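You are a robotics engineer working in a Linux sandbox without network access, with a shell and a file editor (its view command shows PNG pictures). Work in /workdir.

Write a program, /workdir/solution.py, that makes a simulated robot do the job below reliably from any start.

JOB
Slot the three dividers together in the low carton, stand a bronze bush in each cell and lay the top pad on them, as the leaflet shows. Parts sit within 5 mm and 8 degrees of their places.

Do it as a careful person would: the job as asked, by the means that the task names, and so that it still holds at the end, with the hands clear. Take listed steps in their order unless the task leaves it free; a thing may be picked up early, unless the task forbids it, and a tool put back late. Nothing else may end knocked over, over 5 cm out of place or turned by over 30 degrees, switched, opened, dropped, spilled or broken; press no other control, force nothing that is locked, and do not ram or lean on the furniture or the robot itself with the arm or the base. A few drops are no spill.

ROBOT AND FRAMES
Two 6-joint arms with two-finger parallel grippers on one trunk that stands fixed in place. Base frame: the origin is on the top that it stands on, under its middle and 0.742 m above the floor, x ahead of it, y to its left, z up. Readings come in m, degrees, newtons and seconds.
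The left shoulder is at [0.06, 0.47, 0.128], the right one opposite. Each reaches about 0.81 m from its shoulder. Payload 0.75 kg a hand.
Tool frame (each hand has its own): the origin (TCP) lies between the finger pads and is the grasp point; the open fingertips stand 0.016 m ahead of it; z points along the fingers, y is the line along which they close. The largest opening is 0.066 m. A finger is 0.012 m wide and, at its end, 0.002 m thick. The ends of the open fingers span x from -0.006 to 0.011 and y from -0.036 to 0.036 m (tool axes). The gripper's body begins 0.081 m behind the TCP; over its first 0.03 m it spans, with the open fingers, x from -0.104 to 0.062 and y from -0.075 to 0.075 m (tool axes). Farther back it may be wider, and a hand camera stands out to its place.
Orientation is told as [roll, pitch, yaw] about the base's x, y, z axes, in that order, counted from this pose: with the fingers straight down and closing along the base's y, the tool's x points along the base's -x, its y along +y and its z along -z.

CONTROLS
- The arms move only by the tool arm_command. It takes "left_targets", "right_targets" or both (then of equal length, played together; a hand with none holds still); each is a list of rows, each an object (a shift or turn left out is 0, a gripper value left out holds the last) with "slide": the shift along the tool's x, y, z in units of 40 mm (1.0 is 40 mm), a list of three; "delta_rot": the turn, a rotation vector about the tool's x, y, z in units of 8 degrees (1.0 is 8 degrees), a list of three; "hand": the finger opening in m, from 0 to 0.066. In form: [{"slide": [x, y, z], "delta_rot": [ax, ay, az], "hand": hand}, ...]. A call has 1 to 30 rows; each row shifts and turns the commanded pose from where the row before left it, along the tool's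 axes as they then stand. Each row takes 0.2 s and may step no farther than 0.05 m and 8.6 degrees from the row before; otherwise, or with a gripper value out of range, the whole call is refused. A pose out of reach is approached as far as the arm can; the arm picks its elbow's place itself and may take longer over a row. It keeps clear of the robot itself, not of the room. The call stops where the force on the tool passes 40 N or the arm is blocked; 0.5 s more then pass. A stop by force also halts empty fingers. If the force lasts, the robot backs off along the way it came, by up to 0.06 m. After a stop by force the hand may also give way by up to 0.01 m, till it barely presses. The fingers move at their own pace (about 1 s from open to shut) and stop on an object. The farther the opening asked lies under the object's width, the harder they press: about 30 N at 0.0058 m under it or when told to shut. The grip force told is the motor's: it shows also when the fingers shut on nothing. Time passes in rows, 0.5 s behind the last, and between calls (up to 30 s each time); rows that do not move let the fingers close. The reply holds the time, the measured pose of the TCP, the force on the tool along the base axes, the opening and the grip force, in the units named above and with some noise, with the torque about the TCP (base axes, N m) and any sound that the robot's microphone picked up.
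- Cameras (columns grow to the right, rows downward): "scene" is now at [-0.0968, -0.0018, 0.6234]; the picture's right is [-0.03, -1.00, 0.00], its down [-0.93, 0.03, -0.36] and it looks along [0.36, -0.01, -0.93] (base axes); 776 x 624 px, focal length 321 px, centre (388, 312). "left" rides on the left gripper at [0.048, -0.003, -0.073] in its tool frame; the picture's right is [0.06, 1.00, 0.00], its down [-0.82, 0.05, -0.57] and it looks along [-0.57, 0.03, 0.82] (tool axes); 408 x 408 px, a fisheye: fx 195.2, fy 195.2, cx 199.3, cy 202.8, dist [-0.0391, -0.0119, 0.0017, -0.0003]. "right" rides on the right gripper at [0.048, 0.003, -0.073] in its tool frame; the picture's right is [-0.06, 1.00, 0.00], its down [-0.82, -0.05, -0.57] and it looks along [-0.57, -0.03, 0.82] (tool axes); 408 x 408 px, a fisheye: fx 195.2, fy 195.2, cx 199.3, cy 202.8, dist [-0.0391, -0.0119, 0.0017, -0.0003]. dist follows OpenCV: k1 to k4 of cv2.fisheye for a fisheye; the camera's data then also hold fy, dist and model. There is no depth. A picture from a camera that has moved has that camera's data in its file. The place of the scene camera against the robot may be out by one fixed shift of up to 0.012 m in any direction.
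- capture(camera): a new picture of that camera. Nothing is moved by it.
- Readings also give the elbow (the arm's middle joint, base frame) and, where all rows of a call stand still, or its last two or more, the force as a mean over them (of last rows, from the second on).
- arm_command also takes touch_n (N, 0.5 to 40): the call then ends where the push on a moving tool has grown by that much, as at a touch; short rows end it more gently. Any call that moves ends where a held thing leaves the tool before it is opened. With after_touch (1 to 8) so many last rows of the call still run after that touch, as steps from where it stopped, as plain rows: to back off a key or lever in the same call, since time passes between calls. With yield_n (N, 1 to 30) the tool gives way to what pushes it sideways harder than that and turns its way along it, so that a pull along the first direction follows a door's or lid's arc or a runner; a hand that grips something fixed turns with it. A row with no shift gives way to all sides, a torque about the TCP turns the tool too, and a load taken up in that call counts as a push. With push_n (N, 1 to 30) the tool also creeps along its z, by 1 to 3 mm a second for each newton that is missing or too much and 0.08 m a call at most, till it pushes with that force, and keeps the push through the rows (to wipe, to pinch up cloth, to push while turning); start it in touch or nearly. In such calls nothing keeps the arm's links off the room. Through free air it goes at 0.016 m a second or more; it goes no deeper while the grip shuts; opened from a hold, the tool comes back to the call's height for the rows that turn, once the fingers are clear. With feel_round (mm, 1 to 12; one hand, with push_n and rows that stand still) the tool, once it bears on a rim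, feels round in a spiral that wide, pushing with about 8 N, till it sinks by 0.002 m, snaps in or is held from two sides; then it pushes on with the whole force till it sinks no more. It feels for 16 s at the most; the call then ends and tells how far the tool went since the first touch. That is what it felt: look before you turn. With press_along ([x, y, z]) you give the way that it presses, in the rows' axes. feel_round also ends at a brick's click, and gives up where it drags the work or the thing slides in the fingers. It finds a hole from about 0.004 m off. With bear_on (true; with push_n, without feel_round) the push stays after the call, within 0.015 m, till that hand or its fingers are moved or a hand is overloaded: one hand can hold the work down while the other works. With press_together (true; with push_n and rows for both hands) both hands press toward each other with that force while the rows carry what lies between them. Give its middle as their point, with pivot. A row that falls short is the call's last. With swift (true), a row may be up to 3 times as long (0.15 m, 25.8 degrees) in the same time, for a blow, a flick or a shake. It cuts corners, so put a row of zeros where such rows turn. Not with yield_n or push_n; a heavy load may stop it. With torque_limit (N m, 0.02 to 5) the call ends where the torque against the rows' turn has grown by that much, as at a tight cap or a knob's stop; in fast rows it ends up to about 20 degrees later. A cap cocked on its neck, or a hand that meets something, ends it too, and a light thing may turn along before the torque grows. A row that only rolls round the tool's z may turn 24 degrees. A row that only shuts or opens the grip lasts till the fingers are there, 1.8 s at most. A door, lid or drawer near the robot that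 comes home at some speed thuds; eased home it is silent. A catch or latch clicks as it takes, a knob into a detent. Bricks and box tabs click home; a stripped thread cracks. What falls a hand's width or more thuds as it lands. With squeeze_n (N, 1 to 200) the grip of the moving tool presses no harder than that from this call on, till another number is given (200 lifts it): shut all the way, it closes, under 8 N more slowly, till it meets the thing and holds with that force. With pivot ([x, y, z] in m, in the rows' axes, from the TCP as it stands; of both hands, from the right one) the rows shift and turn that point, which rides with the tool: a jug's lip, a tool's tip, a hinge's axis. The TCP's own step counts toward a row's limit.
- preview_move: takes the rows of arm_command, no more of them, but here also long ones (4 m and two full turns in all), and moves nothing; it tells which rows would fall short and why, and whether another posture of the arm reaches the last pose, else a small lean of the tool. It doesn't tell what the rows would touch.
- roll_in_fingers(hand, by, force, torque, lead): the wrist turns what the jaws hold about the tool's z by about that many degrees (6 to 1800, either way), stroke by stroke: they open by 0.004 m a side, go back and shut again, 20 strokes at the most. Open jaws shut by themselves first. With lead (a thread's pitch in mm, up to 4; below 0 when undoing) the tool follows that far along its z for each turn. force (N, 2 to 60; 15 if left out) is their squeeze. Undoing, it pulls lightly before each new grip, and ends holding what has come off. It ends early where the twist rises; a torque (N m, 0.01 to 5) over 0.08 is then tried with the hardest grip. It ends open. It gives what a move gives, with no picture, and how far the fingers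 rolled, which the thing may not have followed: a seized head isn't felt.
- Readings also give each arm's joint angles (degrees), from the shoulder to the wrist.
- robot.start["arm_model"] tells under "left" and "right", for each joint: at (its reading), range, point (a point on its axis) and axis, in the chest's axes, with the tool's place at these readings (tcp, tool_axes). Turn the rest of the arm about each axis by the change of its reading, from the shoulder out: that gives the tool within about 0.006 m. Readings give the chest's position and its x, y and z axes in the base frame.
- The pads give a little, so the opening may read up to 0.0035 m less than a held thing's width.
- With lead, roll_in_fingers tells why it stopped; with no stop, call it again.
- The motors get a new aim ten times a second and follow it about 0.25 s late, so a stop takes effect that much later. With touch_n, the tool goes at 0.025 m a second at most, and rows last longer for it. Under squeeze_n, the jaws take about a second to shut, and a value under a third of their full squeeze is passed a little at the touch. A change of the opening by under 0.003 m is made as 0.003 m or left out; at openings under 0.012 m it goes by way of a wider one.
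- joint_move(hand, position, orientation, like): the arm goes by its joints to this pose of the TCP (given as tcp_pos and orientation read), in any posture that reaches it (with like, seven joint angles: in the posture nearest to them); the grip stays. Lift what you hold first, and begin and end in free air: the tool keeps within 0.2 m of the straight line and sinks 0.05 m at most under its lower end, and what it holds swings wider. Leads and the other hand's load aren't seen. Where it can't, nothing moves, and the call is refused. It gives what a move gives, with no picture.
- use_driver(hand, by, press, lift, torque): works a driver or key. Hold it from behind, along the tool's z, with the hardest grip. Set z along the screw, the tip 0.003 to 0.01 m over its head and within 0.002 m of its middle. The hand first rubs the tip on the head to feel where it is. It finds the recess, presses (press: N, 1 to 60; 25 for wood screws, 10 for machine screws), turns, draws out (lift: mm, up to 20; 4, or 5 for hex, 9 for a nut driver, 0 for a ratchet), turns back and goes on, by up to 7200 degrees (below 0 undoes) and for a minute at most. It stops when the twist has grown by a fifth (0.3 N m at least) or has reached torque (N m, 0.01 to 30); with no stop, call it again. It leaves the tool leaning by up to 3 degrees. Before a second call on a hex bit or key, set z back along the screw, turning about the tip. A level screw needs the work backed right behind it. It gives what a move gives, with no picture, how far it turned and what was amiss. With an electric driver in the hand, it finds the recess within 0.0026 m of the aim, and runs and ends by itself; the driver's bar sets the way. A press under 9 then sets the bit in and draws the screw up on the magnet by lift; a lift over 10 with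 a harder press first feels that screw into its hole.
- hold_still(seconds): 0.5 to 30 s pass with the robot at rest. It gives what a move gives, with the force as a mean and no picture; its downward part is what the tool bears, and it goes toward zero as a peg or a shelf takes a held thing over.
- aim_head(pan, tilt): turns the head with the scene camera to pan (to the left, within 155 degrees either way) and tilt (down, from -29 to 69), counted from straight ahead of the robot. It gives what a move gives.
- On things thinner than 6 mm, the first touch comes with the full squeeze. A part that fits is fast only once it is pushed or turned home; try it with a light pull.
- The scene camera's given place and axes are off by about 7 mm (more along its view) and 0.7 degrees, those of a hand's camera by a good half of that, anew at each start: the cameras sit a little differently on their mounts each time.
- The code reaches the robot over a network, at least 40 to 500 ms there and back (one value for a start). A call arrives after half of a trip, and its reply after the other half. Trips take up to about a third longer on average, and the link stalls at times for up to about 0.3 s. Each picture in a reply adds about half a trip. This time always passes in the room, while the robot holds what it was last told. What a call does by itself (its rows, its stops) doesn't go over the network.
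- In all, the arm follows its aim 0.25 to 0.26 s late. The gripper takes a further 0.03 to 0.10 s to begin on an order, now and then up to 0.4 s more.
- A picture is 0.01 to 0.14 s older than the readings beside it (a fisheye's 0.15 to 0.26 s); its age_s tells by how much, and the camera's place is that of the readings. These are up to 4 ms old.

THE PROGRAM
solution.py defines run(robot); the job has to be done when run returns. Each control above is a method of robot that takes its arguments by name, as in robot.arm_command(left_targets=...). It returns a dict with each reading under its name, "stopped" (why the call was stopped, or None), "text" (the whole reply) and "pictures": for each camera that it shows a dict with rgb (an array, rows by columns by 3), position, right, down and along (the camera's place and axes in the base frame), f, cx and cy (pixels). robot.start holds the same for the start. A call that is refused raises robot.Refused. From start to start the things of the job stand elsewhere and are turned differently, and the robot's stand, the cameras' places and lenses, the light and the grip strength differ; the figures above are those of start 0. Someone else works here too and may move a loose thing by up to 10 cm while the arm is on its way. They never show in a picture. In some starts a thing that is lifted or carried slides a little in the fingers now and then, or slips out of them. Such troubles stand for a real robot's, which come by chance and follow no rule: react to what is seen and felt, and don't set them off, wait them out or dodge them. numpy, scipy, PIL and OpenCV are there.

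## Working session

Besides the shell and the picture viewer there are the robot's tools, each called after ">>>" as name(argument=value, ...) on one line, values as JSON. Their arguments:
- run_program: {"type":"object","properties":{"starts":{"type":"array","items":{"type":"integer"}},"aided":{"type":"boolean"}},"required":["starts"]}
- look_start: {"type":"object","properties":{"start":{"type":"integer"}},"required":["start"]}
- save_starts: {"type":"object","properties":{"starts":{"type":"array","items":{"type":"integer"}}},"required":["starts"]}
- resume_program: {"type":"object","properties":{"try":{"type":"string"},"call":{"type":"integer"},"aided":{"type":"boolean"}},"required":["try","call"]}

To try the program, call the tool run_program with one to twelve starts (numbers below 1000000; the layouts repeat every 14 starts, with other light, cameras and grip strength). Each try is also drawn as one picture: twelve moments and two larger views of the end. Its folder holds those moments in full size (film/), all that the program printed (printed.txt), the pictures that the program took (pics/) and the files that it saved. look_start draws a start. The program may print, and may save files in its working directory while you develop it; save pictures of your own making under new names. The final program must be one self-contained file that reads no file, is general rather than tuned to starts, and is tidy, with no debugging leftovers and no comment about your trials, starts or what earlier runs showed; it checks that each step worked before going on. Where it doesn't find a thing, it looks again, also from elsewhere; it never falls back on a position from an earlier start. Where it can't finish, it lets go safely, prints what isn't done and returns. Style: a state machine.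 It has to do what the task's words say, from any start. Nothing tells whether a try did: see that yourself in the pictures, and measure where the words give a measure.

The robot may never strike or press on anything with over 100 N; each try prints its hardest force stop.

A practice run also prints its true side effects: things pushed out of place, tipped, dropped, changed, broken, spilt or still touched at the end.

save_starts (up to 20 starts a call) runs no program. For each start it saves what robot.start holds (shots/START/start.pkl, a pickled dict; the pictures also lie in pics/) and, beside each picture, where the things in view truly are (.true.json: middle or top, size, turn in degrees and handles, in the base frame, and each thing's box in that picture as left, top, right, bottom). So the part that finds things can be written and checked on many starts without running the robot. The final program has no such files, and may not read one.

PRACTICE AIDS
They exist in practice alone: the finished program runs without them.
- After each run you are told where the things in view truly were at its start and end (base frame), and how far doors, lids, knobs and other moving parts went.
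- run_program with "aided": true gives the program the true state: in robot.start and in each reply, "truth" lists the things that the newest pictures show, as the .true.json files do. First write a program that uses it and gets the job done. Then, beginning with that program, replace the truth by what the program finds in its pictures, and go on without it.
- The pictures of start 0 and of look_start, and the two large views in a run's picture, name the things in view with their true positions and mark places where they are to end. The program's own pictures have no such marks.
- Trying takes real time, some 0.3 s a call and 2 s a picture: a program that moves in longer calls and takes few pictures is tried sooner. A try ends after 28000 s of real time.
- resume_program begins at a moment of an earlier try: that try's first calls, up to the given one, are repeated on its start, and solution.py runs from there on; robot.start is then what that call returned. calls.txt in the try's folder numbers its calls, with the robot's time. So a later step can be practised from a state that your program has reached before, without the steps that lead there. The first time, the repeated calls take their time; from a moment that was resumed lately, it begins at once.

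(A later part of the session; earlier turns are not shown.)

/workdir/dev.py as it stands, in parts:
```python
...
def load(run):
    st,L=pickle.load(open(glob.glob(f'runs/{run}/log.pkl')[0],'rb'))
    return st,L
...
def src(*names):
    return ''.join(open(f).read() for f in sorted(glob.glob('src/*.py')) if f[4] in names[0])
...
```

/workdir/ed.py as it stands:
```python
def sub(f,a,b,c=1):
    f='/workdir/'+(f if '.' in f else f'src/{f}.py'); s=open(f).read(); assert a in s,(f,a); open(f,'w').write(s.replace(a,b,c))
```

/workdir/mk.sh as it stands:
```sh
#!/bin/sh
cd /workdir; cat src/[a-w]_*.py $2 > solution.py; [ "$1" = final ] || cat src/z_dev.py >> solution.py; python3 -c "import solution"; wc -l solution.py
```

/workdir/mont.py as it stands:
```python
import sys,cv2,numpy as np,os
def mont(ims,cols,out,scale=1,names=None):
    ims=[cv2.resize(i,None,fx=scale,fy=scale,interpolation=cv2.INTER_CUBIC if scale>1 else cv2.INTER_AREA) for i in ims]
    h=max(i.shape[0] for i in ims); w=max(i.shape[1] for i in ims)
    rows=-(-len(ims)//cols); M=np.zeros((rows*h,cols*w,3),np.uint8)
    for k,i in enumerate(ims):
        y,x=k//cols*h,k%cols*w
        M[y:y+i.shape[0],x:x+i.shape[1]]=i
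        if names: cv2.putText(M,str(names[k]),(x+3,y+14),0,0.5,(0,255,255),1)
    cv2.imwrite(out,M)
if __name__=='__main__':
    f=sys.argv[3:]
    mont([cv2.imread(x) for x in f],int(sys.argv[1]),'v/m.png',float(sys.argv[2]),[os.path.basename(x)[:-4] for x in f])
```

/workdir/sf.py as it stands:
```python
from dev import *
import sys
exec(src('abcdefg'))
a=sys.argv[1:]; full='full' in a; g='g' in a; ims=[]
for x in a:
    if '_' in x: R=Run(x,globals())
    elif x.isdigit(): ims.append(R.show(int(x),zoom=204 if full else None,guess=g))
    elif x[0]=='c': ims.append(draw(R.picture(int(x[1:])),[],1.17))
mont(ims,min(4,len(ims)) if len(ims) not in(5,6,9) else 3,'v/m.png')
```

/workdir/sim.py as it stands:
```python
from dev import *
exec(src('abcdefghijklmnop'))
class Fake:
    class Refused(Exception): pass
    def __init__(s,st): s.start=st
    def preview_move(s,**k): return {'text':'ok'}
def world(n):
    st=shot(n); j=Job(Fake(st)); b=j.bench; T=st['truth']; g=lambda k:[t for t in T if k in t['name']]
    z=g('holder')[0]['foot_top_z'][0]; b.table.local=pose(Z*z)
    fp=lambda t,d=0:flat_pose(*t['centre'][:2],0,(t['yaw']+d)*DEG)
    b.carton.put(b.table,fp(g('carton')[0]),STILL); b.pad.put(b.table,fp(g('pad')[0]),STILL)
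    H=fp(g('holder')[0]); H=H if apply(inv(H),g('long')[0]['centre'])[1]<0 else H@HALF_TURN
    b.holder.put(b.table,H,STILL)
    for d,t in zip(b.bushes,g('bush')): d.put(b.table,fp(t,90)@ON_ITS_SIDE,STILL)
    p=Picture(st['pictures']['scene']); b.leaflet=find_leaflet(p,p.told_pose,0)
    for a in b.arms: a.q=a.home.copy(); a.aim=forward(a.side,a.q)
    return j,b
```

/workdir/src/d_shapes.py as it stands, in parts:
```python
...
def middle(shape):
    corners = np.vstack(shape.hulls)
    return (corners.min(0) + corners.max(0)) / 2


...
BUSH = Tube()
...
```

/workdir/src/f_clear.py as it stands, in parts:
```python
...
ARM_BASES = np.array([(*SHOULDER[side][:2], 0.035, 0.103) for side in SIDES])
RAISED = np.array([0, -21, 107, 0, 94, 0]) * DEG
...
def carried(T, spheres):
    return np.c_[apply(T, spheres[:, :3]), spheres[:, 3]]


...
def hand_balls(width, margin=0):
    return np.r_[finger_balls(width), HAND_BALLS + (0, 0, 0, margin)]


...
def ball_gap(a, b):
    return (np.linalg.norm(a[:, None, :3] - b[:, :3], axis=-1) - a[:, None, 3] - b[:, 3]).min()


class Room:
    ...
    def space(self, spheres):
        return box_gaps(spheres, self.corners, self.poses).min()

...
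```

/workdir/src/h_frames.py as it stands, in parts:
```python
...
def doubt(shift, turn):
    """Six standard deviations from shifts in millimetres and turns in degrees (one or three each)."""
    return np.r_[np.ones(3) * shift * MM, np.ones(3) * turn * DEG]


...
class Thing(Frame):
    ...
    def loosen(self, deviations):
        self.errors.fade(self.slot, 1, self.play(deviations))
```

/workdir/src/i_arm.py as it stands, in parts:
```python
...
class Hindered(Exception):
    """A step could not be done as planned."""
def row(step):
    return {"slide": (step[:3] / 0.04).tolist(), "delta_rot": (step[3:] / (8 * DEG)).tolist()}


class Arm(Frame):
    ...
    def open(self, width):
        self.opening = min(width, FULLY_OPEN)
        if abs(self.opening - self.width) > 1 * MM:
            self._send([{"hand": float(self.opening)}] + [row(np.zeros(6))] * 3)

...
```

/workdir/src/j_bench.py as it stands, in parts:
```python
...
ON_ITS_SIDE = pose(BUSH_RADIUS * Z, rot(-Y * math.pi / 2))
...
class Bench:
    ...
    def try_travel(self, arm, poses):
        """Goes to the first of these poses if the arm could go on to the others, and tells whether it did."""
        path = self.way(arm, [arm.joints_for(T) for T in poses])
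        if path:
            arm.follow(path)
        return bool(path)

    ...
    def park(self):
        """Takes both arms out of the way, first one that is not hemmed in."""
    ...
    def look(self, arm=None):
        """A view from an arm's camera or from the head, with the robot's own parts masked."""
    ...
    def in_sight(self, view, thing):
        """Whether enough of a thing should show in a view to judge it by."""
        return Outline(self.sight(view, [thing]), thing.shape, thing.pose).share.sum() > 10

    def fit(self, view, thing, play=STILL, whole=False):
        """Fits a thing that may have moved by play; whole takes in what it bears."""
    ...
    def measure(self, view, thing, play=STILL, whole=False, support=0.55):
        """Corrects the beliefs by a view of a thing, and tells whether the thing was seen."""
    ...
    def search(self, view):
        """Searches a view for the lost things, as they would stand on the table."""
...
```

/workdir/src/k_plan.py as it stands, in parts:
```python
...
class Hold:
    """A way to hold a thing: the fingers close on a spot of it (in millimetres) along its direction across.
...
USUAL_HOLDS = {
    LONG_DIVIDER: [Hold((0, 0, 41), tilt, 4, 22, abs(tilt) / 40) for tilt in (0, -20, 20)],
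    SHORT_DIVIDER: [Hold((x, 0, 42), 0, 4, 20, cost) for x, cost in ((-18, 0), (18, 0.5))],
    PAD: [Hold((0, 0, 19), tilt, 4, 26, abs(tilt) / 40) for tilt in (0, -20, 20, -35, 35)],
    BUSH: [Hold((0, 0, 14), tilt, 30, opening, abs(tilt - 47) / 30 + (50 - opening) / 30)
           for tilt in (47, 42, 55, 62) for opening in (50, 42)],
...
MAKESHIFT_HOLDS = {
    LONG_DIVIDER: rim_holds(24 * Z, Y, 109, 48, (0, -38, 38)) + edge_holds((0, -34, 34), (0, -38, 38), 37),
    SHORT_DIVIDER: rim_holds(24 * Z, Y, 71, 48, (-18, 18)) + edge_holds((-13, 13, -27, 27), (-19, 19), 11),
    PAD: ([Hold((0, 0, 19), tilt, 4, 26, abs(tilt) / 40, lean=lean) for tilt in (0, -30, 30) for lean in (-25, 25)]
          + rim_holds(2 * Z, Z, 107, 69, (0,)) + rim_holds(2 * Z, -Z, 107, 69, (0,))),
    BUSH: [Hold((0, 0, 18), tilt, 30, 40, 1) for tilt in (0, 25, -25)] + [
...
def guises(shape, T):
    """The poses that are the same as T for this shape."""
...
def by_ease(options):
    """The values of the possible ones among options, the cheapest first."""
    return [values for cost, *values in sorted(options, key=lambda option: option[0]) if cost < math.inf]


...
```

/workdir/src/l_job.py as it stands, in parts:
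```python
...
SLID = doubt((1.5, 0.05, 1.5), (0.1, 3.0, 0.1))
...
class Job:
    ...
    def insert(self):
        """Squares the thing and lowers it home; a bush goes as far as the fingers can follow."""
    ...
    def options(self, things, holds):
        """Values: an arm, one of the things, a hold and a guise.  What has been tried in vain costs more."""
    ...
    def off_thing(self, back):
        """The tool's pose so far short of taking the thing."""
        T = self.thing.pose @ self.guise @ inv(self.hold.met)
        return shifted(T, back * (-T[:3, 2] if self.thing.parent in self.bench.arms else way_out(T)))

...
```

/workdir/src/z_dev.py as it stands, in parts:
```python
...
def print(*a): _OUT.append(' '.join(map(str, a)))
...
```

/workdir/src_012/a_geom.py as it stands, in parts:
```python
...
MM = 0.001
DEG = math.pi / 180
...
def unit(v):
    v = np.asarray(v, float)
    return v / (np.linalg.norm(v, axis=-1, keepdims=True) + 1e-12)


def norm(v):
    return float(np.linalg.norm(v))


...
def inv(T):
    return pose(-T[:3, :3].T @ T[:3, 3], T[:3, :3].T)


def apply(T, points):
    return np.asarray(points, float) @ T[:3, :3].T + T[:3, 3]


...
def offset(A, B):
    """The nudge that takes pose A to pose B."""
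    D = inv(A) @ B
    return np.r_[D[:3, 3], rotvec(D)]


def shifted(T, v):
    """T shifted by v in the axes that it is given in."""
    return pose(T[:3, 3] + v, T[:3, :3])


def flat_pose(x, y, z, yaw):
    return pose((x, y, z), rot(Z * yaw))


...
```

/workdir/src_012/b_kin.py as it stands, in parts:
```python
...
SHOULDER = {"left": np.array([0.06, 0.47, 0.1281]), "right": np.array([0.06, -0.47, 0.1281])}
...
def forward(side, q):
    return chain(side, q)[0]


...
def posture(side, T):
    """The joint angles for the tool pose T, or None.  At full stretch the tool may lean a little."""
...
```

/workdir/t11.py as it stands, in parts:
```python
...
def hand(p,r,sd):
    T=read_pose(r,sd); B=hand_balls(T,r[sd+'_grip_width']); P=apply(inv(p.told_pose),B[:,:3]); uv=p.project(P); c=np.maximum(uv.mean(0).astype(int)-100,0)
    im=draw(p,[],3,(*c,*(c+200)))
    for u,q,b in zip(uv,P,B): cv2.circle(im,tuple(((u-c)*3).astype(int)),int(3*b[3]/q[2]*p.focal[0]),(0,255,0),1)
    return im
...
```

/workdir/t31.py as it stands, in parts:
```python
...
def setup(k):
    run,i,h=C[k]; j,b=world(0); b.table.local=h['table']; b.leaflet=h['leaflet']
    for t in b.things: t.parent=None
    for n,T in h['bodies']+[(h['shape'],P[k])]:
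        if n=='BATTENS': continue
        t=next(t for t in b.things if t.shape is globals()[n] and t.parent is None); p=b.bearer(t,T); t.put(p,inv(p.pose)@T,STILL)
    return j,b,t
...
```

```bash
cd /workdir && sed -n 392,412p runs/013_start126/dev.txt | cut -c1-200; echo; sed -n 376,392p runs/013_start110/dev.txt | cut -c1-200; python3 sf.py 013_start125 215 216 214 213
```

```text
   settle 1 True [ 0.2  0.1 -0.4] 0.1
   f195 left bush@table ok s0.93 n75 chi0 -0.1 -0.4 -0.0 -0.0 0.0 -0.0
   settle 1 True [ 0.2  0.4 -0.4] 0.3
   grip 0.0479 33.2
[796s c499] carry left bush [ 24. 335.  88.] [-105.  -15.  137.    1.   86.    2.] 0.0479
   f196 left bush@left ok s0.98 n57 chi0 0.8 0.5 -0.0 0.0 -0.0 -0.3
[796s c500] lay_aside
   f197 left bush@left ok s0.98 n57 chi0 -0.2 0.3 0.0 -0.0 0.0 -0.3
[816s c510] survey
   LOST ['bush']
   f198 scene bush@table ok s0.94 n23 chi0 -0.4 -0.1 0.7 0.4 0.0 -0.0
[826s c515] choose
   hold usual [ 0.  0. 14.] points [-0.7  0.  -0.7] closes [0. 1. 0.] opening 0.05 from table
[841s c518] pick left bush [ 17. 217.  14.] [-133.   -7.  139.   45.   70. -126.] 0.0659
   f199 left bush@table ok s0.86 n87 chi1 -0.7 0.1 0.7 -0.1 -0.1 0.0
   f200 left bush@table ok s0.82 n107 chi3 0.7 -0.2 -0.1 -0.1 -0.1 -0.0
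   settle 1 True [ 1.  -0.3  0.6] 0.1
   f201 left bush@table ok s0.84 n116 chi4 0.7 -0.1 -0.6 0.1 0.1 -0.0
   settle 1 True [ 1.   0.3 -0.2] 0.4
   grip 0.0286 33.6
[856s c529] carry left bush [ 17. 216.  88.] [-134.   -8.  138.   45.   71. -126.] 0.0286

   hold usual [ 0.  0. 14.] points [-0.9  0.  -0.5] closes [0. 1. 0.] opening 0.05 from table
[722s c477] pick left bush [141. 362.  10.] [ -73.  -14.  140.   12.   80. -144.] 0.066
   f193 left bush@table ok s0.76 n78 chi2 -1.2 2.6 -1.5 0.4 0.1 0.1
   f194 left bush@table ok s0.76 n96 chi3 0.6 0.1 -0.6 0.1 -0.0 -0.1
   settle 1 True [0.1 1.4 0.9] 0.2
   f195 left bush@table ok s0.71 n115 chi8 1.2 -0.1 -0.1 0.3 -0.1 -0.1
   settle 1 True [0.2 0.4 0.5] 0.3
   grip 0.0288 33.3
[736s c488] carry left bush [142. 361.  86.] [ -76.  -18.  141.   11.   81. -147.] 0.0284
   f196 left bush@left NO s0.45 n83 chi22 1.1 0.2 1.5 -0.0 12.7 -0.1
   f197 left bush@left ok s0.77 n76 chi11 -3.1 -0.0 0.4 -0.5 20.3 -0.0
[741s c491] enter left bush [104. -11. 100.] [-69.  21.  92. -47.  66. -86.] 0.0284
   f198 left carton@table ok s0.89 n96 chi0 -0.2 0.3 0.0 0.0 -0.0 -0.1
   f199 left bush@left ok s0.66 n77 chi1 0.3 0.1 0.3 -0.2 -0.6 -0.0
   lower 76..65 0.4 0.1 0.6 | -0.6 0.6 -0.4 | -0.8 1.2 -1.3
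   f200 left carton@table ok s0.86 n101 chi0 0.2 0.0 -0.0 -0.1 -0.0 -0.0
   f201 left bush@left ok s0.65 n77 chi0 -0.0 0.0 -0.0 -0.1 -0.0 -0.0
```

View /workdir/v/m.png

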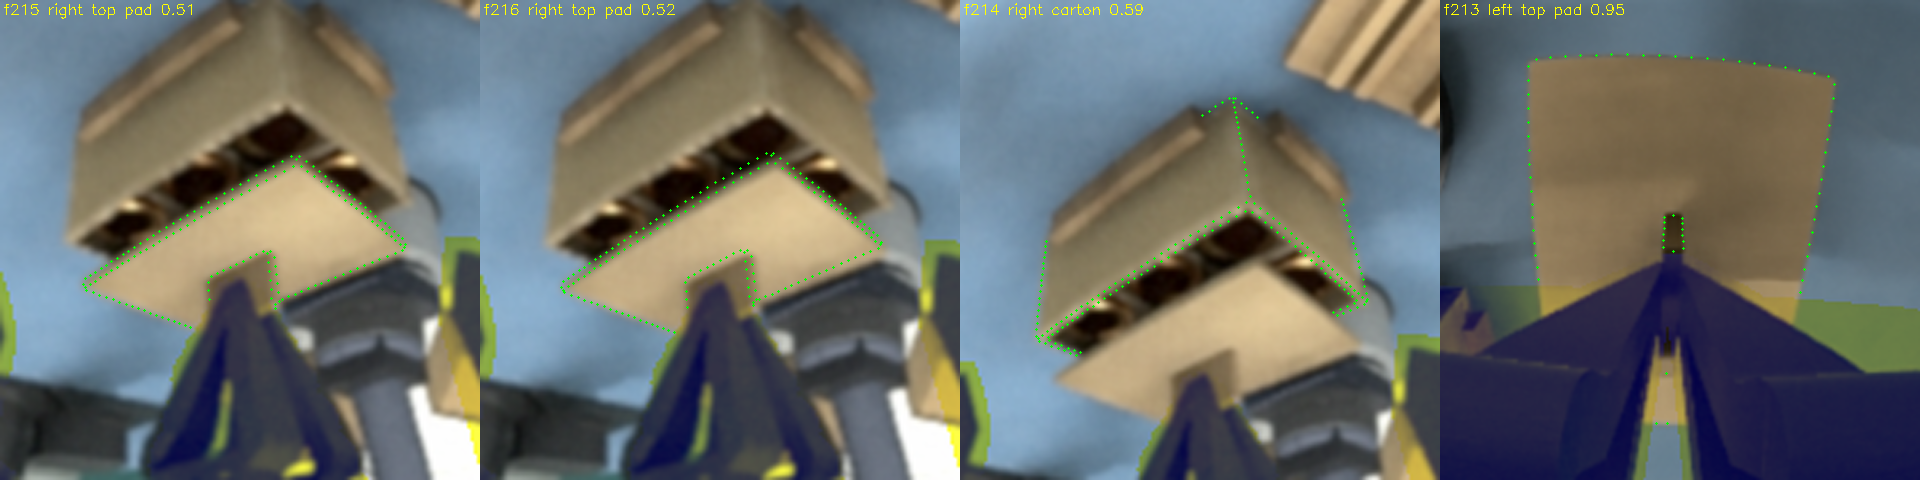

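```bash
cd /workdir && cat src/x_prev.py src/b_kin.py; sed -n 354p runs/013_start124/dev.txt
```

```text
def run(robot):
    import re, pickle
    bench = Bench(robot)
    for arm in bench.arms: bench.park(arm)
    arm = bench.arms[0]; rng = np.random.default_rng(1); out=[]
    while len(out) < 700:
        mast = len(out) >= 450
        a, r = (rng.uniform(-0.6, 2.2), rng.uniform(0.05, 0.16)) if mast else (rng.uniform(-2.6, 0.3), rng.uniform(0.11, 0.26))
        p = SHOULDER['left'] * (1, 1, 0) * (not mast) + (r * math.cos(a), r * math.sin(a), rng.uniform(0.01, 0.08))
        R = rot(rot(Z * rng.uniform(0, 7))[:, 0] * rng.uniform(0, 50) * DEG) @ rot(Z * rng.uniform(0, 7)) @ FINGERS_DOWN
        q = posture('left', pose(p, R))
        if q is None: continue
        mid = q + (RAISED - q) * (0, 1, 1, 0, 1, 0)
        path = list(np.linspace(arm.q, mid, 9)[1:]) + [q + (mid - q) * t ** 2 for t in np.linspace(1, 0, 23)[1:]]
        aims = [arm.aim] + [forward('left', q) for q in path]
        try: text = robot._r.preview_move(left_targets=[row(offset(a, b)) for a, b in zip(aims, aims[1:])])['text']
        except robot.Refused as e: text = 'refused ' + str(e)
        out.append((np.array(path), text))
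    pickle.dump(out, open('prev.pkl', 'wb'))
    print([t[:200] for _, t in out[:4]])

# --------------------------------------------------------------------------
# Arm kinematics: waist, shoulder, elbow, forearm roll, wrist bend, wrist roll
# --------------------------------------------------------------------------

SIDES = ("left", "right")
SHOULDER = {"left": np.array([0.06, 0.47, 0.1281]), "right": np.array([0.06, -0.47, 0.1281])}
JOINT_SIGN = {"left": np.array([-1, 1, 1, -1, 1, -1]), "right": np.ones(6)}
UPPER_ARM = np.array([0.05955, 0.0, 0.3])
FOREARM = 0.3
HAND_LENGTH = 0.1997
STRETCH = 0.601
JOINT_LOW = np.array([-173, -102, 2, -173, 8, -173]) * DEG
JOINT_HIGH = np.array([173, 69, 177, 173, 125, 173]) * DEG
FLANGE_TO_TOOL = np.array([[0.0, 0, 1], [0, 1, 0], [-1, 0, 0]])


def chain(side, q):
    """The tool's pose, and a point and the axis of each joint."""
    waist = rot(Z * q[0])
    elbow = SHOULDER[side] + waist @ rot(Y * q[1]) @ UPPER_ARM
    forearm = waist @ rot(Y * (q[1] + q[2] - math.pi / 2))
    wrist = elbow + forearm[:, 0] * FOREARM
    rolled = forearm @ rot(X * q[3])
    R = rolled @ rot(Y * q[4]) @ rot(X * q[5]) @ FLANGE_TO_TOOL
    points = np.array([SHOULDER[side], SHOULDER[side], elbow, wrist, wrist, wrist])
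    axes = np.array([Z, waist[:, 1], waist[:, 1], forearm[:, 0], rolled[:, 1], R[:, 2]])
    return pose(wrist + R[:, 2] * HAND_LENGTH, R), points, axes


def forward(side, q):
    return chain(side, q)[0]


def jacobian(side, q):
    """The tool's shift and turn, in its own axes, for a turn of each joint."""
    T, points, axes = chain(side, q)
    R = T[:3, :3]
    return np.r_[(np.cross(axes, T[:3, 3] - points) @ R).T, (axes @ R).T]


def weight_torques(side, q):
    """The torque that the arm's own weight puts on each joint."""
    T, points, axes = chain(side, q)
    torques = np.zeros(6)
    for centre, mass, joints in ((0.35 * points[1] + 0.65 * points[2], 0.8, 2),
                                 ((points[2] + points[3]) / 2, 0.75, 3), (apply(T, (-0.012, 0, -0.11)), 0.8, 6)):
        torques[:joints] += (np.cross(centre - points[:joints], -9.8 * mass * Z) * axes[:joints]).sum(1)
    return torques


def posture(side, T):
    """The joint angles for the tool pose T, or None.  At full stretch the tool may lean a little."""
    for _ in range(40):
        w = T[:3, 3] - T[:3, 2] * HAND_LENGTH - SHOULDER[side]
        if not STRETCH < norm(w) < STRETCH + 0.03:
            break
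        T = pose(T[:3, 3], rot(unit(np.cross(T[:3, 2], w)) * 0.2 * DEG) @ T[:3, :3])
    reach, upper = norm(w), norm(UPPER_ARM)
    if not 0.05 < reach <= STRETCH:
        return None
    spread = math.acos((upper ** 2 + reach ** 2 - FOREARM ** 2) / (2 * upper * reach))
    bend = math.acos((reach ** 2 - upper ** 2 - FOREARM ** 2) / (2 * upper * FOREARM))
    crank = math.atan2(UPPER_ARM[0], UPPER_ARM[2])
    arm = [heading(w), math.acos(w[2] / reach) - spread - crank, bend + crank]
    forearm = rot(Z * arm[0]) @ rot(Y * (arm[1] + arm[2] - math.pi / 2))
    M = forearm.T @ T[:3, :3] @ FLANGE_TO_TOOL.T
    q = np.array(arm + [math.atan2(M[1, 0], -M[2, 0]), math.acos(np.clip(M[0, 0], -1, 1)),
                        math.atan2(M[0, 1], M[0, 2])])
    return q if joint_room(q) > 0 else None


def joint_room(q):
    """How far the nearest joint is from the end of its range."""
    return min(np.min(q - JOINT_LOW), np.min(JOINT_HIGH - q))
   NOTE 447 preview_move left hand would fall short: row 17, 18 (row 17: the arm would meet the robot's body; short by 0.049 m and 2.0 degrees; no clear posture reaches the last pose from here; it does with the tool turned by [-6.0, 11.0, 8.0] degrees about the base axes)
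```

```bash
cd /workdir && cat > src/x_prev.py <<'EOF'

def run(robot):
    import re, pickle
    bench = Bench(robot)
    bench.park()
    arm = bench.arms[0]; out=[]
    B = flat_pose(0.138, 0.363, -0.003, (153+90)*DEG) @ ON_ITS_SIDE
    inward = unit((SHOULDER['left'] - B[:3,3]) * (1,1,0))
    fam = [((0,0,s),t,'Y') for s in (-12,0,14,20) for t in (42,47,55,62,75,90,105,120,135)] + [((11,0,0),t,'Z') for t in (55,70,90,110,125)]
    for spot,t,ac in fam:
        h = Hold(spot,t,30,48,0,globals()[ac])
        for gi,g in enumerate(guises(BUSH,B)):
            if gi % 7 in (1,2): continue
            T = g @ inv(h.met)
            qs = [posture('left', shifted(T, inward*d*MM)) for d in range(-30,27,3)]
            if qs[10] is None: continue
            ds = [d for d,q in zip(range(-30,27,3),qs) if q is not None]; qs=[q for q in qs if q is not None]
            q=qs[0]; mid = q + (RAISED - q) * (0, 1, 1, 0, 1, 0)
            path = list(np.linspace(arm.q, mid, 7)[1:]) + list(np.linspace(mid,q,6)[1:-1]) + qs
            aims = [arm.aim] + [forward('left', q) for q in path]
            try: text = robot._r.preview_move(left_targets=[dict(row(offset(a, b)),hand=0.045) for a, b in zip(aims, aims[1:])])['text']
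            except robot.Refused as e: text = 'refused ' + str(e)
            out.append((spot,t,ac,gi,ds,np.array(path), text))
    pickle.dump(out, open('prev.pkl', 'wb'))
EOF
./mk.sh dev src/x_prev.py; ls runs/*/prev.pkl
```

```text
2306 solution.py
runs/008_start0/prev.pkl
```

>>> run_program(starts=[124], aided=true)

```text
start 124: the program ran to its end; ended at 50 s after 376 calls; force stops 0; side effects: none; picture: runs/014_start124/film.png
truly, at the start (base frame, m): long divider middle [0.159, -0.26, 0.033], turned 111.0 degrees; short divider middle [0.122, -0.275, 0.033], turned 111.0 degrees; short divider middle [0.085, -0.289, 0.033], turned 111.0 degrees; bronze bush middle [0.209, -0.128, 0.012], turned 96.0 degrees; bronze bush middle [0.138, 0.363, 0.012], turned 153.0 degrees; bronze bush middle [0.186, 0.129, 0.012], turned -82.0 degrees; bronze bush middle [0.231, -0.059, 0.012], turned 28.0 degrees; bronze bush middle [0.24, 0.046, 0.012], turned 81.0 degrees; bronze bush middle [0.253, 0.126, 0.012], turned -4.0 degrees; top pad middle [0.018, 0.167, 0.01], turned -133.0 degrees; divider holder middle [0.122, -0.275, 0.009], turned 111.0 degrees; low carton middle [0.116, -0.047, 0.029], turned 92.0 degrees
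truly, at the end (base frame, m): long divider middle [0.159, -0.26, 0.033], turned 111.0 degrees; short divider middle [0.122, -0.275, 0.033], turned 111.0 degrees; short divider middle [0.085, -0.289, 0.033], turned 111.0 degrees; bronze bush middle [0.209, -0.128, 0.012], turned 96.0 degrees; bronze bush middle [0.138, 0.363, 0.012], turned 153.0 degrees; bronze bush middle [0.186, 0.129, 0.012], turned -82.0 degrees; bronze bush middle [0.231, -0.059, 0.012], turned 28.0 degrees; bronze bush middle [0.24, 0.046, 0.012], turned 81.0 degrees; bronze bush middle [0.253, 0.126, 0.012], turned -4.0 degrees; top pad middle [0.018, 0.167, 0.01], turned -133.0 degrees; divider holder middle [0.122, -0.275, 0.009], turned 111.0 degrees
cpu 3
```

```bash
cd /workdir && cat > t32.py <<'EOF'
from dev import *
exec(src('abcdefghijk'))
import re
out=pickle.load(open('runs/014_start124/prev.pkl','rb')); print(len(out))
R=[]
for spot,t,ac,gi,ds,path,text in out:
    m=re.search(r'fall short: row (\d+)',text); k=int(m.group(1))-1 if m else 99
    d=ds[k-10] if 10<=k<10+len(ds) else (99 if k==99 else -99)
    q=path[10+ds.index(0)]; T=forward('left',q)
    g=ball_gap(carried(T,hand_balls(0.045)),ARM_BASES)
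    low=(carried(T,hand_balls(0.042))@(0,0,1,-1)).min()+0.003
    R.append((d,f"{d} {spot} {t} {ac} g{gi} model {g/MM:.0f} table {low/MM:.0f} q {(q/DEG).round().astype(int)} "+(re.search(r'\(row \d+: ([^;]*)',text).group(1)[-12:] if m else '')))
R.sort(key=lambda r:-r[0])
for d,s in R[:60]: print(s)
EOF
python3 t32.py
```

```text
370
99 (11, 0, 0) 70 Z g12 model 18 table 16 q [-40   9 136  -9  80 173] 
15 (0, 0, 20) 42 Y g10 model 17 table -0 q [ -82   14  135   15   80 -146] robot's body
15 (0, 0, 20) 42 Y g12 model 17 table -3 q [ -79   17  133   13   82 -138] robot's body
15 (0, 0, 20) 47 Y g10 model 17 table -0 q [ -80   11  137   14   77 -144] robot's body
15 (0, 0, 20) 47 Y g12 model 17 table -3 q [ -77   14  134   12   80 -136] robot's body
15 (0, 0, 20) 55 Y g12 model 17 table -3 q [ -72    9  137    9   76 -132] robot's body
15 (11, 0, 0) 125 Z g6 model 17 table -22 q [-38  22 129 -10  89  -5] robot's body
12 (0, 0, 20) 42 Y g7 model 15 table 6 q [ -90   10  140   20   76 -166] robot's body
12 (0, 0, 20) 55 Y g10 model 16 table -0 q [ -76    5  139   11   73 -140] robot's body
12 (0, 0, 20) 62 Y g10 model 16 table -1 q [ -72    1  142    9   70 -136] robot's body
12 (0, 0, 20) 62 Y g12 model 17 table -3 q [ -68    5  138    6   73 -128] robot's body
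12 (11, 0, 0) 110 Z g6 model 18 table 17 q [-39  11 135  -9  80  -7] robot's body
12 (11, 0, 0) 125 Z g4 model 16 table -1 q [-39  16 133  -9  84  -6] robot's body
9 (0, 0, -12) 135 Y g0 model 9 table 7 q [-89   8 142  20  72  14] robot's body
9 (0, 0, -12) 135 Y g4 model 12 table 0 q [-81  13 137  14  77  34] robot's body
9 (0, 0, 14) 42 Y g7 model 10 table 6 q [ -89    9  141   21   75 -166] robot's body
9 (0, 0, 14) 42 Y g10 model 13 table -0 q [ -81   13  136   16   79 -146] robot's body
9 (0, 0, 14) 42 Y g12 model 13 table -3 q [ -78   16  134   14   82 -138] robot's body
9 (0, 0, 14) 47 Y g10 model 13 table -0 q [ -79   10  138   14   77 -144] robot's body
9 (0, 0, 20) 47 Y g7 model 13 table 6 q [ -89    6  142   20   73 -165] robot's body
9 (0, 0, 20) 75 Y g12 model 16 table -3 q [ -59    0  142    0   68 -118] robot's body
9 (11, 0, 0) 90 Z g6 model 18 table 16 q [-42  -6 145  -7  67 -11] robot's body
9 (11, 0, 0) 110 Z g4 model 17 table 17 q [-40   4 139  -8  74  -8] robot's body
6 (0, 0, -12) 105 Y g6 model 12 table -3 q [-59   0 142   0  68  62] robot's body
6 (0, 0, -12) 120 Y g4 model 11 table -0 q [-73   3 141   9  70  43] robot's body
6 (0, 0, -12) 120 Y g6 model 12 table -3 q [-69   7 138   7  73  50] robot's body
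6 (0, 0, -12) 135 Y g6 model 12 table -2 q [-78  15 135  12  80  42] robot's body
6 (0, 0, 14) 47 Y g7 model 8 table 6 q [ -88    5  143   20   72 -164] robot's body
6 (0, 0, 14) 47 Y g12 model 13 table -3 q [ -76   13  135   12   80 -136] robot's body
6 (0, 0, 14) 55 Y g10 model 13 table -0 q [ -75    5  140   12   73 -140] robot's body
6 (0, 0, 14) 55 Y g12 model 13 table -3 q [ -71    9  137    9   76 -132] robot's body
6 (0, 0, 14) 62 Y g12 model 13 table -3 q [ -67    5  139    7   73 -128] robot's body
6 (11, 0, 0) 70 Z g10 model 17 table 16 q [-41   2 140  -9  75 171] robot's body
3 (0, 0, -12) 105 Y g4 model 9 table -0 q [-63  -6 146   2  63  55] robot's body
3 (0, 0, 14) 62 Y g10 model 12 table -1 q [ -71    0  142    9   69 -135] robot's body
3 (0, 0, 14) 75 Y g12 model 13 table -3 q [ -58   -1  143    0   68 -118] robot's body
3 (0, 0, 20) 42 Y g11 model 10 table -0 q [-99   9 144  26  74 171] robot's body
3 (0, 0, 20) 55 Y g7 model 10 table 6 q [ -86   -1  145   19   68 -161] robot's body
3 (0, 0, 20) 75 Y g10 model 12 table -0 q [ -63   -6  146    2   64 -125] robot's body
3 (11, 0, 0) 90 Z g4 model 14 table 17 q [-45 -13 149  -6  62 -14] robot's body
3 (11, 0, 0) 90 Z g12 model 18 table 16 q [-43  -8 146  -7  67 169] robot's body
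3 (11, 0, 0) 110 Z g0 model 12 table 17 q [-44 -12 148  -7  63 -13] robot's body
3 (11, 0, 0) 125 Z g0 model 14 table 17 q [-41   1 141  -8  72  -9] robot's body
0 (0, 0, -12) 120 Y g0 model 5 table 6 q [-84  -4 148  18  63  21] robot's body
0 (0, 0, -12) 135 Y g3 model 7 table 0 q [-99   8 146  27  71  -9] robot's body
0 (0, 0, 14) 42 Y g11 model 6 table -0 q [-99   9 145  27  74 171] robot's body
0 (0, 0, 14) 55 Y g7 model 5 table 6 q [ -85   -2  146   19   67 -161] robot's body
0 (0, 0, 20) 42 Y g13 model 10 table -3 q [-103   10  145   28   74  161] robot's body
0 (0, 0, 20) 47 Y g11 model 8 table -0 q [-99   5 146  27  71 172] robot's body
0 (0, 0, 20) 62 Y g7 model 7 table 6 q [ -83   -7  148   17   63 -157] robot's body
0 (11, 0, 0) 55 Z g7 model 14 table 17 q [-41  -1 142  -9  73 171] robot's body
-3 (0, 0, -12) 135 Y g5 model 6 table -2 q [-103    9  147   30   71  -19] robot's body
-3 (0, 0, 0) 120 Y g6 model 6 table -3 q [-67   6 140   8  73  51] robot's body
-3 (0, 0, 0) 135 Y g0 model 2 table 7 q [-88   7 144  21  71  15] robot's body
-3 (0, 0, 0) 135 Y g4 model 5 table 0 q [-79  11 139  16  76  35] robot's body
-3 (0, 0, 0) 135 Y g6 model 6 table -2 q [-76  14 137  13  79  43] robot's body
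-3 (0, 0, 14) 42 Y g13 model 5 table -3 q [-103   10  146   29   74  161] robot's body
-3 (0, 0, 14) 62 Y g7 model 3 table 6 q [ -82   -8  149   18   63 -156] robot's body
-3 (0, 0, 14) 75 Y g10 model 8 table -0 q [ -61   -7  146    3   63 -124] robot's body
-3 (0, 0, 20) 47 Y g13 model 7 table -3 q [-104    6  147   29   71  161] robot's body
```

```bash
cd /workdir && cat > t33.py <<'EOF'
from dev import *
exec(src('abcdefghijk'))
import re
from scipy.optimize import least_squares
D=[]
for o in pickle.load(open('runs/014_start124/prev.pkl','rb'))+pickle.load(open('runs/008_start0/prev.pkl','rb'))[:450]:
    path,text=o[-2:]
    m=re.search(r'fall short: row (\d+)',text)
    if not m or "robot's body" not in text: continue
    k=int(m.group(1))-1
    if k<11: continue
    A,B=forward('left',path[k-1]),forward('left',path[k])
    if norm(A[:3,3]-B[:3,3])>8*MM: continue
    D.append((forward('left',(path[k-1]+path[k])/2),0.045 if len(o)>2 else 0.066))
print(len(D),sum(w<0.05 for _,w in D))
T=np.array([d[0] for d in D]); W=np.array([d[1] for d in D])
H=np.array([carried(t,hand_balls(w)) for t,w in D])
c=np.array([.06,.47,.035])
g=(np.linalg.norm(H[...,:3]-c,axis=-1)-H[...,3]); print(np.percentile(g.min(1),[0,5,25,50,75,95,100]).round(3), np.bincount(g.argmin(1)))
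rng=np.random.default_rng(0)
for K in (1,2,3):
  best=None
  for it in range(12):
    def res(p):
        c=p[:3]; S=p[3:].reshape(K,4)
        P=np.einsum('nij,kj->nki',T[:,:3,:3],S[:,:3])+T[:,None,:3,3]
        Q=np.einsum('nij,kj->nki',T[:,:3,:3],S[:,:3]*(1,-1,1))+T[:,None,:3,3]
        return np.minimum(np.linalg.norm(P-c,axis=-1)-S[:,3],np.linalg.norm(Q-c,axis=-1)-S[:,3]).min(1)/MM
    p0=np.r_[c,np.c_[rng.normal(0,.03,K),rng.uniform(0,.06,K),rng.uniform(-.13,0,K),np.full(K,.13)].ravel()]
    r=least_squares(res,p0,loss='soft_l1',x_scale=.01)
    if best is None or r.cost<best.cost: best=r
  print(K,(best.x/MM).round(),np.percentile(best.fun,[0,5,25,50,75,95,100]).round(1))
EOF
python3 t33.py
```

```text
251 165
[0.09 0.11 0.11 0.12 0.12 0.13 0.18] [14  3  3  6  1  9  4  1  1  0  2  1 23  8  3  0  5  0  2  2 10  1  1  2  0  5 22  6  5  7  1  1  3  1  1  2 39  8  7  5  4  0  0  0  0  0  4  1  0  0  0  0  0  2 14  0  0  0  0 11]
1 [ 53. 489.  65.   1.  33. -39. 159.] [-21.2 -10.   -3.6   0.1   4.4  14.8  74. ]
2 [ 59. 483.  62.  -2.  36. -62. 155.   5.  32.  -5. 137.] [-17.2  -9.2  -3.2  -0.    2.6   8.9  58.9]
3 [  58.  484.   62.    0.   40.  -53.  152.  -26.    9. -141.  175.    4.   31.   -1.  137.] [-17.4  -9.   -3.1   0.1   2.7   6.2  56.6]
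```

```bash
cd /workdir && python3 - <<'EOF'
from ed import sub
sub('j_bench','''    # ---- Finding what is lost
''','''    def track(self, view, thing):
        """Measures a held thing.  It counts as having slid in the fingers where it then fits clearly better."""
        if self.measure(view, thing, support=0.7):
            return True
        merits = {more: self.fit(view, thing, more * SLID)[0].support - handicap
                  for more, handicap in ((0.5, 0), (2, 0.12), (5, 0.14))}
        return any(self.measure(view, thing, more * SLID, support=0.42)
                   for more in sorted(merits, key=merits.get, reverse=True))

    # ---- Finding what is lost
''')
sub('j_bench','FALLEN = doubt(1.2, 2)\n','FALLEN = doubt(1.2, 2)\nSLID = doubt((1.5, 0.05, 1.5), (0.1, 3.0, 0.1))\n')
sub('l_job','SLID = doubt((1.5, 0.05, 1.5), (0.1, 3.0, 0.1))\n','')
sub('l_job','''            if not any(bench.measure(view, thing, more * SLID, support=0.45) for more in (0.3, 2)) and first:''','''            if not bench.track(view, thing) and first:''')
sub('l_job','''        bench, thing = self.bench, self.thing
        thing.loosen(play)
        for arm in filter(None, (self.watcher, self.arm)):
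            view = bench.look(arm)
            if carton:
                bench.measure(view, bench.carton)
            if bench.in_sight(view, thing) and not any(bench.measure(view, thing, more * SLID) for more in (0, 2, 5)):
                raise Hindered(f"the {thing.name} is not seen in the fingers")
''','''        bench, thing, seen = self.bench, self.thing, []
        thing.loosen(play)
        for arm in filter(None, (self.watcher, self.arm)):
            view = bench.look(arm)
            if carton:
                bench.measure(view, bench.carton)
            if bench.in_sight(view, thing):
                seen.append(bench.track(view, thing))
        if seen and not any(seen):
            raise Hindered(f"the {thing.name} is not seen in the fingers")
''')
sub('l_job','''        for holds in (USUAL_HOLDS, MAKESHIFT_HOLDS):
            for self.arm, self.thing, self.hold, self.guise in by_ease(self.options(things, holds))[:16]:
                ends = [self.off_thing(back * MM) for back in (70, 45, 20, -3)] + [shifted(self.off_thing(0), 0.075 * Z)]
                if bench.try_travel(self.arm, ends):
                    self.tried.append(self.off_thing(0))
                    return self.pick
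''','''        for margin, holds in itertools.product((4 * MM, 0), (USUAL_HOLDS, MAKESHIFT_HOLDS)):
            for self.arm, self.thing, self.hold, self.guise in by_ease(self.options(things, holds))[:40]:
                T = self.off_thing(0)
                inward = unit(SHOULDER[self.arm.side] * (1, 1, 0) - T[:3, 3])
                way_in = [self.off_thing(back * MM) for back in (70, 45, 20, -2)]
                if bench.try_travel(self.arm, way_in + [shifted(T, margin * inward + Z * z) for z in (0, 0.04, 0.075)]):
                    self.tried.append(T)
                    return self.pick
''')
sub('k_plan','''    BUSH: [Hold((0, 0, 18), tilt, 30, 40, 1) for tilt in (0, 25, -25)] + [
        hold for tilt in (90, 70, 110, 55, 125) for hold in (''','''    BUSH: [Hold((0, 0, 18), tilt, 30, 40, 1) for tilt in (0, 25, -25, 42)] + [
        hold for tilt in (90, 70, 110, 55, 125) for hold in (''')
sub('f_clear','''        return min(self.space(moving), ball_gap(moving, self.other_arm) - 0.02,
                   ball_gap(np.r_[fingers, body], ARM_BASES), ball_gap(np.r_[fingers, body[:-4]], links[:-1]))''','''        hand = carried(forward(self.arm.side, q) @ inv(T), np.r_[fingers, body])
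        return min(self.space(moving), ball_gap(moving, self.other_arm) - 0.02,
                   ball_gap(hand, ARM_BASES), ball_gap(hand[:-4], links[:-1]))''')
EOF
cat > /tmp/a.py <<'EOF'
import sys; sys.path.insert(0,'/workdir')
from t31 import *
np.set_printoptions(precision=1,suppress=True)
for k in (7,29,21,22,25,27,32,43,48,49):
    j,b,t=setup(k); print(k,t.parent is b.table,apply(t.local,middle(t.shape))/MM,t.local[:3,1]*57)
EOF
python3 /tmp/a.py
```

```text
7 True [  70.4 -180.8    0.2] [  3.8  -2.4 -56.8]
29 True [128.8 -96.7   1.4] [ -0.4  -0.9 -57. ]
21 True [ 187.  -143.     1.6] [  0.1  -0.1 -57. ]
22 False [ 5.7 33.1 25.8] [ -0.1   0.5 -57. ]
25 False [ 43.1 -39.3  25.8] [ 1.1  0.5 57. ]
27 False [ -8.2 -23.7  27.3] [ -0.2  -0.6 -57. ]
32 True [ 223.9 -154.2    8.4] [-4.   9.5 56.1]
43 True [  92.2 -145.3    2.2] [ -0.1  -0.4 -57. ]
48 True [300.6 161.3   2.2] [ 0.1  1.2 57. ]
49 True [300.4 161.1   2.4] [  0.8  -0.2 -57. ]
```

```bash
cd /workdir && cat src/d_shapes.py | sed -n 1,175p
```

```text
# --------------------------------------------------------------------------
# Shapes of the things.  Flat things: origin under the middle, x lengthwise.
# A bush: origin in the middle, z along its axis.
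# --------------------------------------------------------------------------

CARD = 4 * MM
CARTON_FLOOR = 6 * MM
CARTON_HEIGHT = 64 * MM
DIVIDER_HEIGHT = 48 * MM
LONG_LENGTH = 109 * MM
SHORT_LENGTH = 71 * MM
SLOT_X = 19 * MM
CELLS = [np.array([x, y]) * MM for x in (0, -38.6, 38.6) for y in (-19.6, 19.6)]
BUSH_RADIUS = 15 * MM
BORE_RADIUS = 11.15 * MM
BUSH_LENGTH = 50 * MM
HOLDER_FLOOR = 12 * MM
HOLDER_PITCH = 40 * MM
TAB_TOP = 26 * MM
FAR = 9.0


def block(length, width, low, high, x=0.0, y=0.0):
    """The two extreme corners of a box that is given in millimetres."""
    return np.array([[x - length / 2, y - width / 2, low], [x + length / 2, y + width / 2, high]]) * MM


def block_corners(box):
    return np.array(list(itertools.product(*box.T)))


def block_edges(box):
    corners = block_corners(box)
    return [(corners[i], corners[i | bit]) for i in range(8) for bit in (1, 2, 4) if not i & bit]


class Blocks:
    """A thing made of boxes."""

    def __init__(self, boxes, edges=None):
        self.boxes = np.array(boxes)
        self.hulls = [block_corners(box) for box in boxes]
        points, tangents = [], []
        for a, b in edges or [edge for box in boxes for edge in block_edges(box)]:
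            count = max(1, round(norm(b - a) / (3.5 * MM)))
            points += [a + (b - a) * (k + 0.5) / count for k in range(count)]
            tangents += [unit(b - a)] * count
        self.points, self.tangents = np.array(points), np.array(tangents)

    def outline(self, eye):
        return self.points, self.tangents

    def hit(self, eye, directions):
        """Where rays from the eye meet the thing: their lengths and the surface's normals."""
        boxes = self.boxes + np.array([[0.02 * MM], [-0.02 * MM]])
        d = np.where(np.abs(directions) < 1e-9, 1e-9, directions)[:, None]
        a, b = (boxes[:, 0] - eye) / d, (boxes[:, 1] - eye) / d
        enter, leave = np.minimum(a, b), np.maximum(a, b).min(-1)
        length = enter.max(-1)
        length[(length > leave) | (length < 0)] = FAR
        rays, first = np.arange(len(d)), length.argmin(1)
        return length[rays, first], -np.eye(3)[enter[rays, first].argmax(-1)] * np.sign(d[:, 0])


class Tube:
    """A bush."""

    boxes = np.array([block(30, 30, -25, 25)])
    hulls = [np.array([rot(Z * k * math.pi / 8) @ (15, 0, z) for k in range(16) for z in (-25, 25)]) * MM]

    def outline(self, eye):
        points, tangents = [], []
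        for radius, count in ((BUSH_RADIUS, 32), (BORE_RADIUS, 24)):
            a = np.arange(count) * 2 * math.pi / count
            for z in (-BUSH_LENGTH / 2, BUSH_LENGTH / 2):
                points.append(np.c_[radius * np.cos(a), radius * np.sin(a), np.full(count, z)])
                tangents.append(np.c_[-np.sin(a), np.cos(a), np.zeros(count)])
        spread = math.acos(min(1.0, BUSH_RADIUS / (norm(eye[:2]) + 1e-9)))
        for a in (heading(eye) - spread, heading(eye) + spread):
            points.append(BUSH_RADIUS * rot(Z * a)[:, 0] + np.linspace(-23, 23, 17)[:, None] * MM * Z)
            tangents.append(np.tile(Z, (17, 1)))
        return np.vstack(points), np.vstack(tangents)

    def hit(self, eye, directions):
        half, outer, inner = BUSH_LENGTH / 2 - 0.02 * MM, BUSH_RADIUS - 0.05 * MM, BORE_RADIUS + 0.05 * MM
        d = np.where(np.abs(directions) < 1e-9, 1e-9, directions)
        length, normals = np.full(len(d), FAR), np.zeros_like(d)
        a, b = (d[:, :2] ** 2).sum(1), d[:, :2] @ eye[:2]
        for radius, sign in ((outer, -1), (inner, 1)):
            root = b * b - a * (eye[:2] @ eye[:2] - radius ** 2)
            t = (sign * np.sqrt(np.maximum(root, 0)) - b) / a
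            at = eye + t[:, None] * d
            met = (root > 0) & (t > 0) & (t < length) & (np.abs(at[:, 2]) < half)
            length[met], normals[met] = t[met], -sign * unit(at[met] * (1, 1, 0))
        t = (math.copysign(half, eye[2]) - eye[2]) / d[:, 2]
        r = np.linalg.norm(eye[:2] + t[:, None] * d[:, :2], axis=1)
        met = (t > 0) & (t < length) & (r < outer) & (r > inner)
        length[met], normals[met] = t[met], Z * np.sign(eye[2])
        return length, normals


class Group:
    """Several shapes at fixed poses to one another: [(shape, pose)]."""

    def __init__(self, parts):
        self.parts = parts
        self.hulls = [apply(T, hull) for shape, T in parts for hull in shape.hulls]

    def outline(self, eye):
        each = [(shape.outline(apply(inv(T), eye)), T) for shape, T in self.parts]
        return (np.vstack([apply(T, points) for (points, _), T in each]),
                np.vstack([tangents @ T[:3, :3].T for (_, tangents), T in each]))

    def hit(self, eye, directions):
        return cast([(shape, shifted(T, -eye)) for shape, T in self.parts], directions)[:2]


def cast(things, directions):
    """Ray lengths, surface normals and the index of the thing met, among [(shape, pose)]."""
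    length, normals = np.full(len(directions), FAR), np.zeros_like(directions)
    which = np.full(len(directions), -1)
    for index, (shape, T) in enumerate(things):
        t, n = shape.hit(inv(T)[:3, 3], directions @ T[:3, :3])
        nearer = t < length
        length[nearer], normals[nearer], which[nearer] = t[nearer], n[nearer] @ T[:3, :3].T, index
    return length, normals, which


def middle(shape):
    corners = np.vstack(shape.hulls)
    return (corners.min(0) + corners.max(0)) / 2


def alike(shape, T, U, shift, turn):
    """Whether two poses of a shape differ by less than a shift and a turn, its symmetry aside."""
    D = inv(T) @ U
    if shape is BUSH:
        angle = math.acos(min(1.0, abs(D[2, 2])))
    else:
        angle = min(norm(rotvec(D)), norm(rotvec(D @ HALF_TURN)))
    return angle < turn and norm(apply(D, middle(shape)) - middle(shape)) < shift


def slotted_divider(length, slots, up):
    """A divider with flared slots that open upward or downward."""
    rim, mouth = (48, 43) if up else (0, 5)
    profile = [(-length / 2, 48 - rim), (-length / 2, rim)]
    for x in slots:
        profile += [(x - 5, rim), (x - 2.5, mouth), (x - 2.5, 24), (x + 2.5, 24), (x + 2.5, mouth), (x + 5, rim)]
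    profile += [(length / 2, rim), (length / 2, 48 - rim)]
    faces = [np.array([(x, y, z) for x, z in profile]) * MM for y in (-2, 2)]
    edges = list(zip(*faces)) + [(face[k - 1], face[k]) for face in faces for k in range(len(face))]
    boxes = [block(length, 4, *sorted((48 - rim, 24)))]
    for gap, levels in ((2.5, (24, mouth)), (5, (mouth, rim))):
        cuts = [-length / 2] + [x + s * gap for x in slots for s in (-1, 1)] + [length / 2]
        boxes += [block(b - a, 4, *sorted(levels), x=(a + b) / 2) for a, b in zip(cuts[::2], cuts[1::2])]
    return Blocks(boxes, edges)


CARTON = Blocks([block(119, 81, 0, 6)]
                + [block(119, 3, 0, 64, y=y) for y in (-39, 39)]
                + [block(3, 81, 0, 64, x=x) for x in (-58, 58)],
                block_edges(block(119, 81, 0, 64)) + block_edges(block(112.7, 74.5, 6, 64)))
BATTENS = Blocks([block(90, 8, 0, 17, y=y) for y in (-46, 46)]
                 + [block(8, 51, 0, 17, x=x) for x in (-65.5, 65.5)])
HOLDER = Blocks([block(120, 120, 0, 12)]
                + [block(111, 5.2, 12, 24, y=y + s * 5.3) for y in (-40, 0, 40) for s in (-1, 1)])
LONG_DIVIDER = slotted_divider(109, (-19, 19), up=True)
SHORT_DIVIDER = slotted_divider(71, (0,), up=False)
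PAD = Blocks([block(107, 69, 0, 4), block(30, 4, 4, 26)])
BUSH = Tube()
PACKING_ORDER = (LONG_DIVIDER, SHORT_DIVIDER, BUSH, PAD)
LEAFLET = Blocks([block(8, 424, -2, 282, x=-3)])
LEAFLET_AND_STAND = block(130, 430, -40, 290, x=-62)
```

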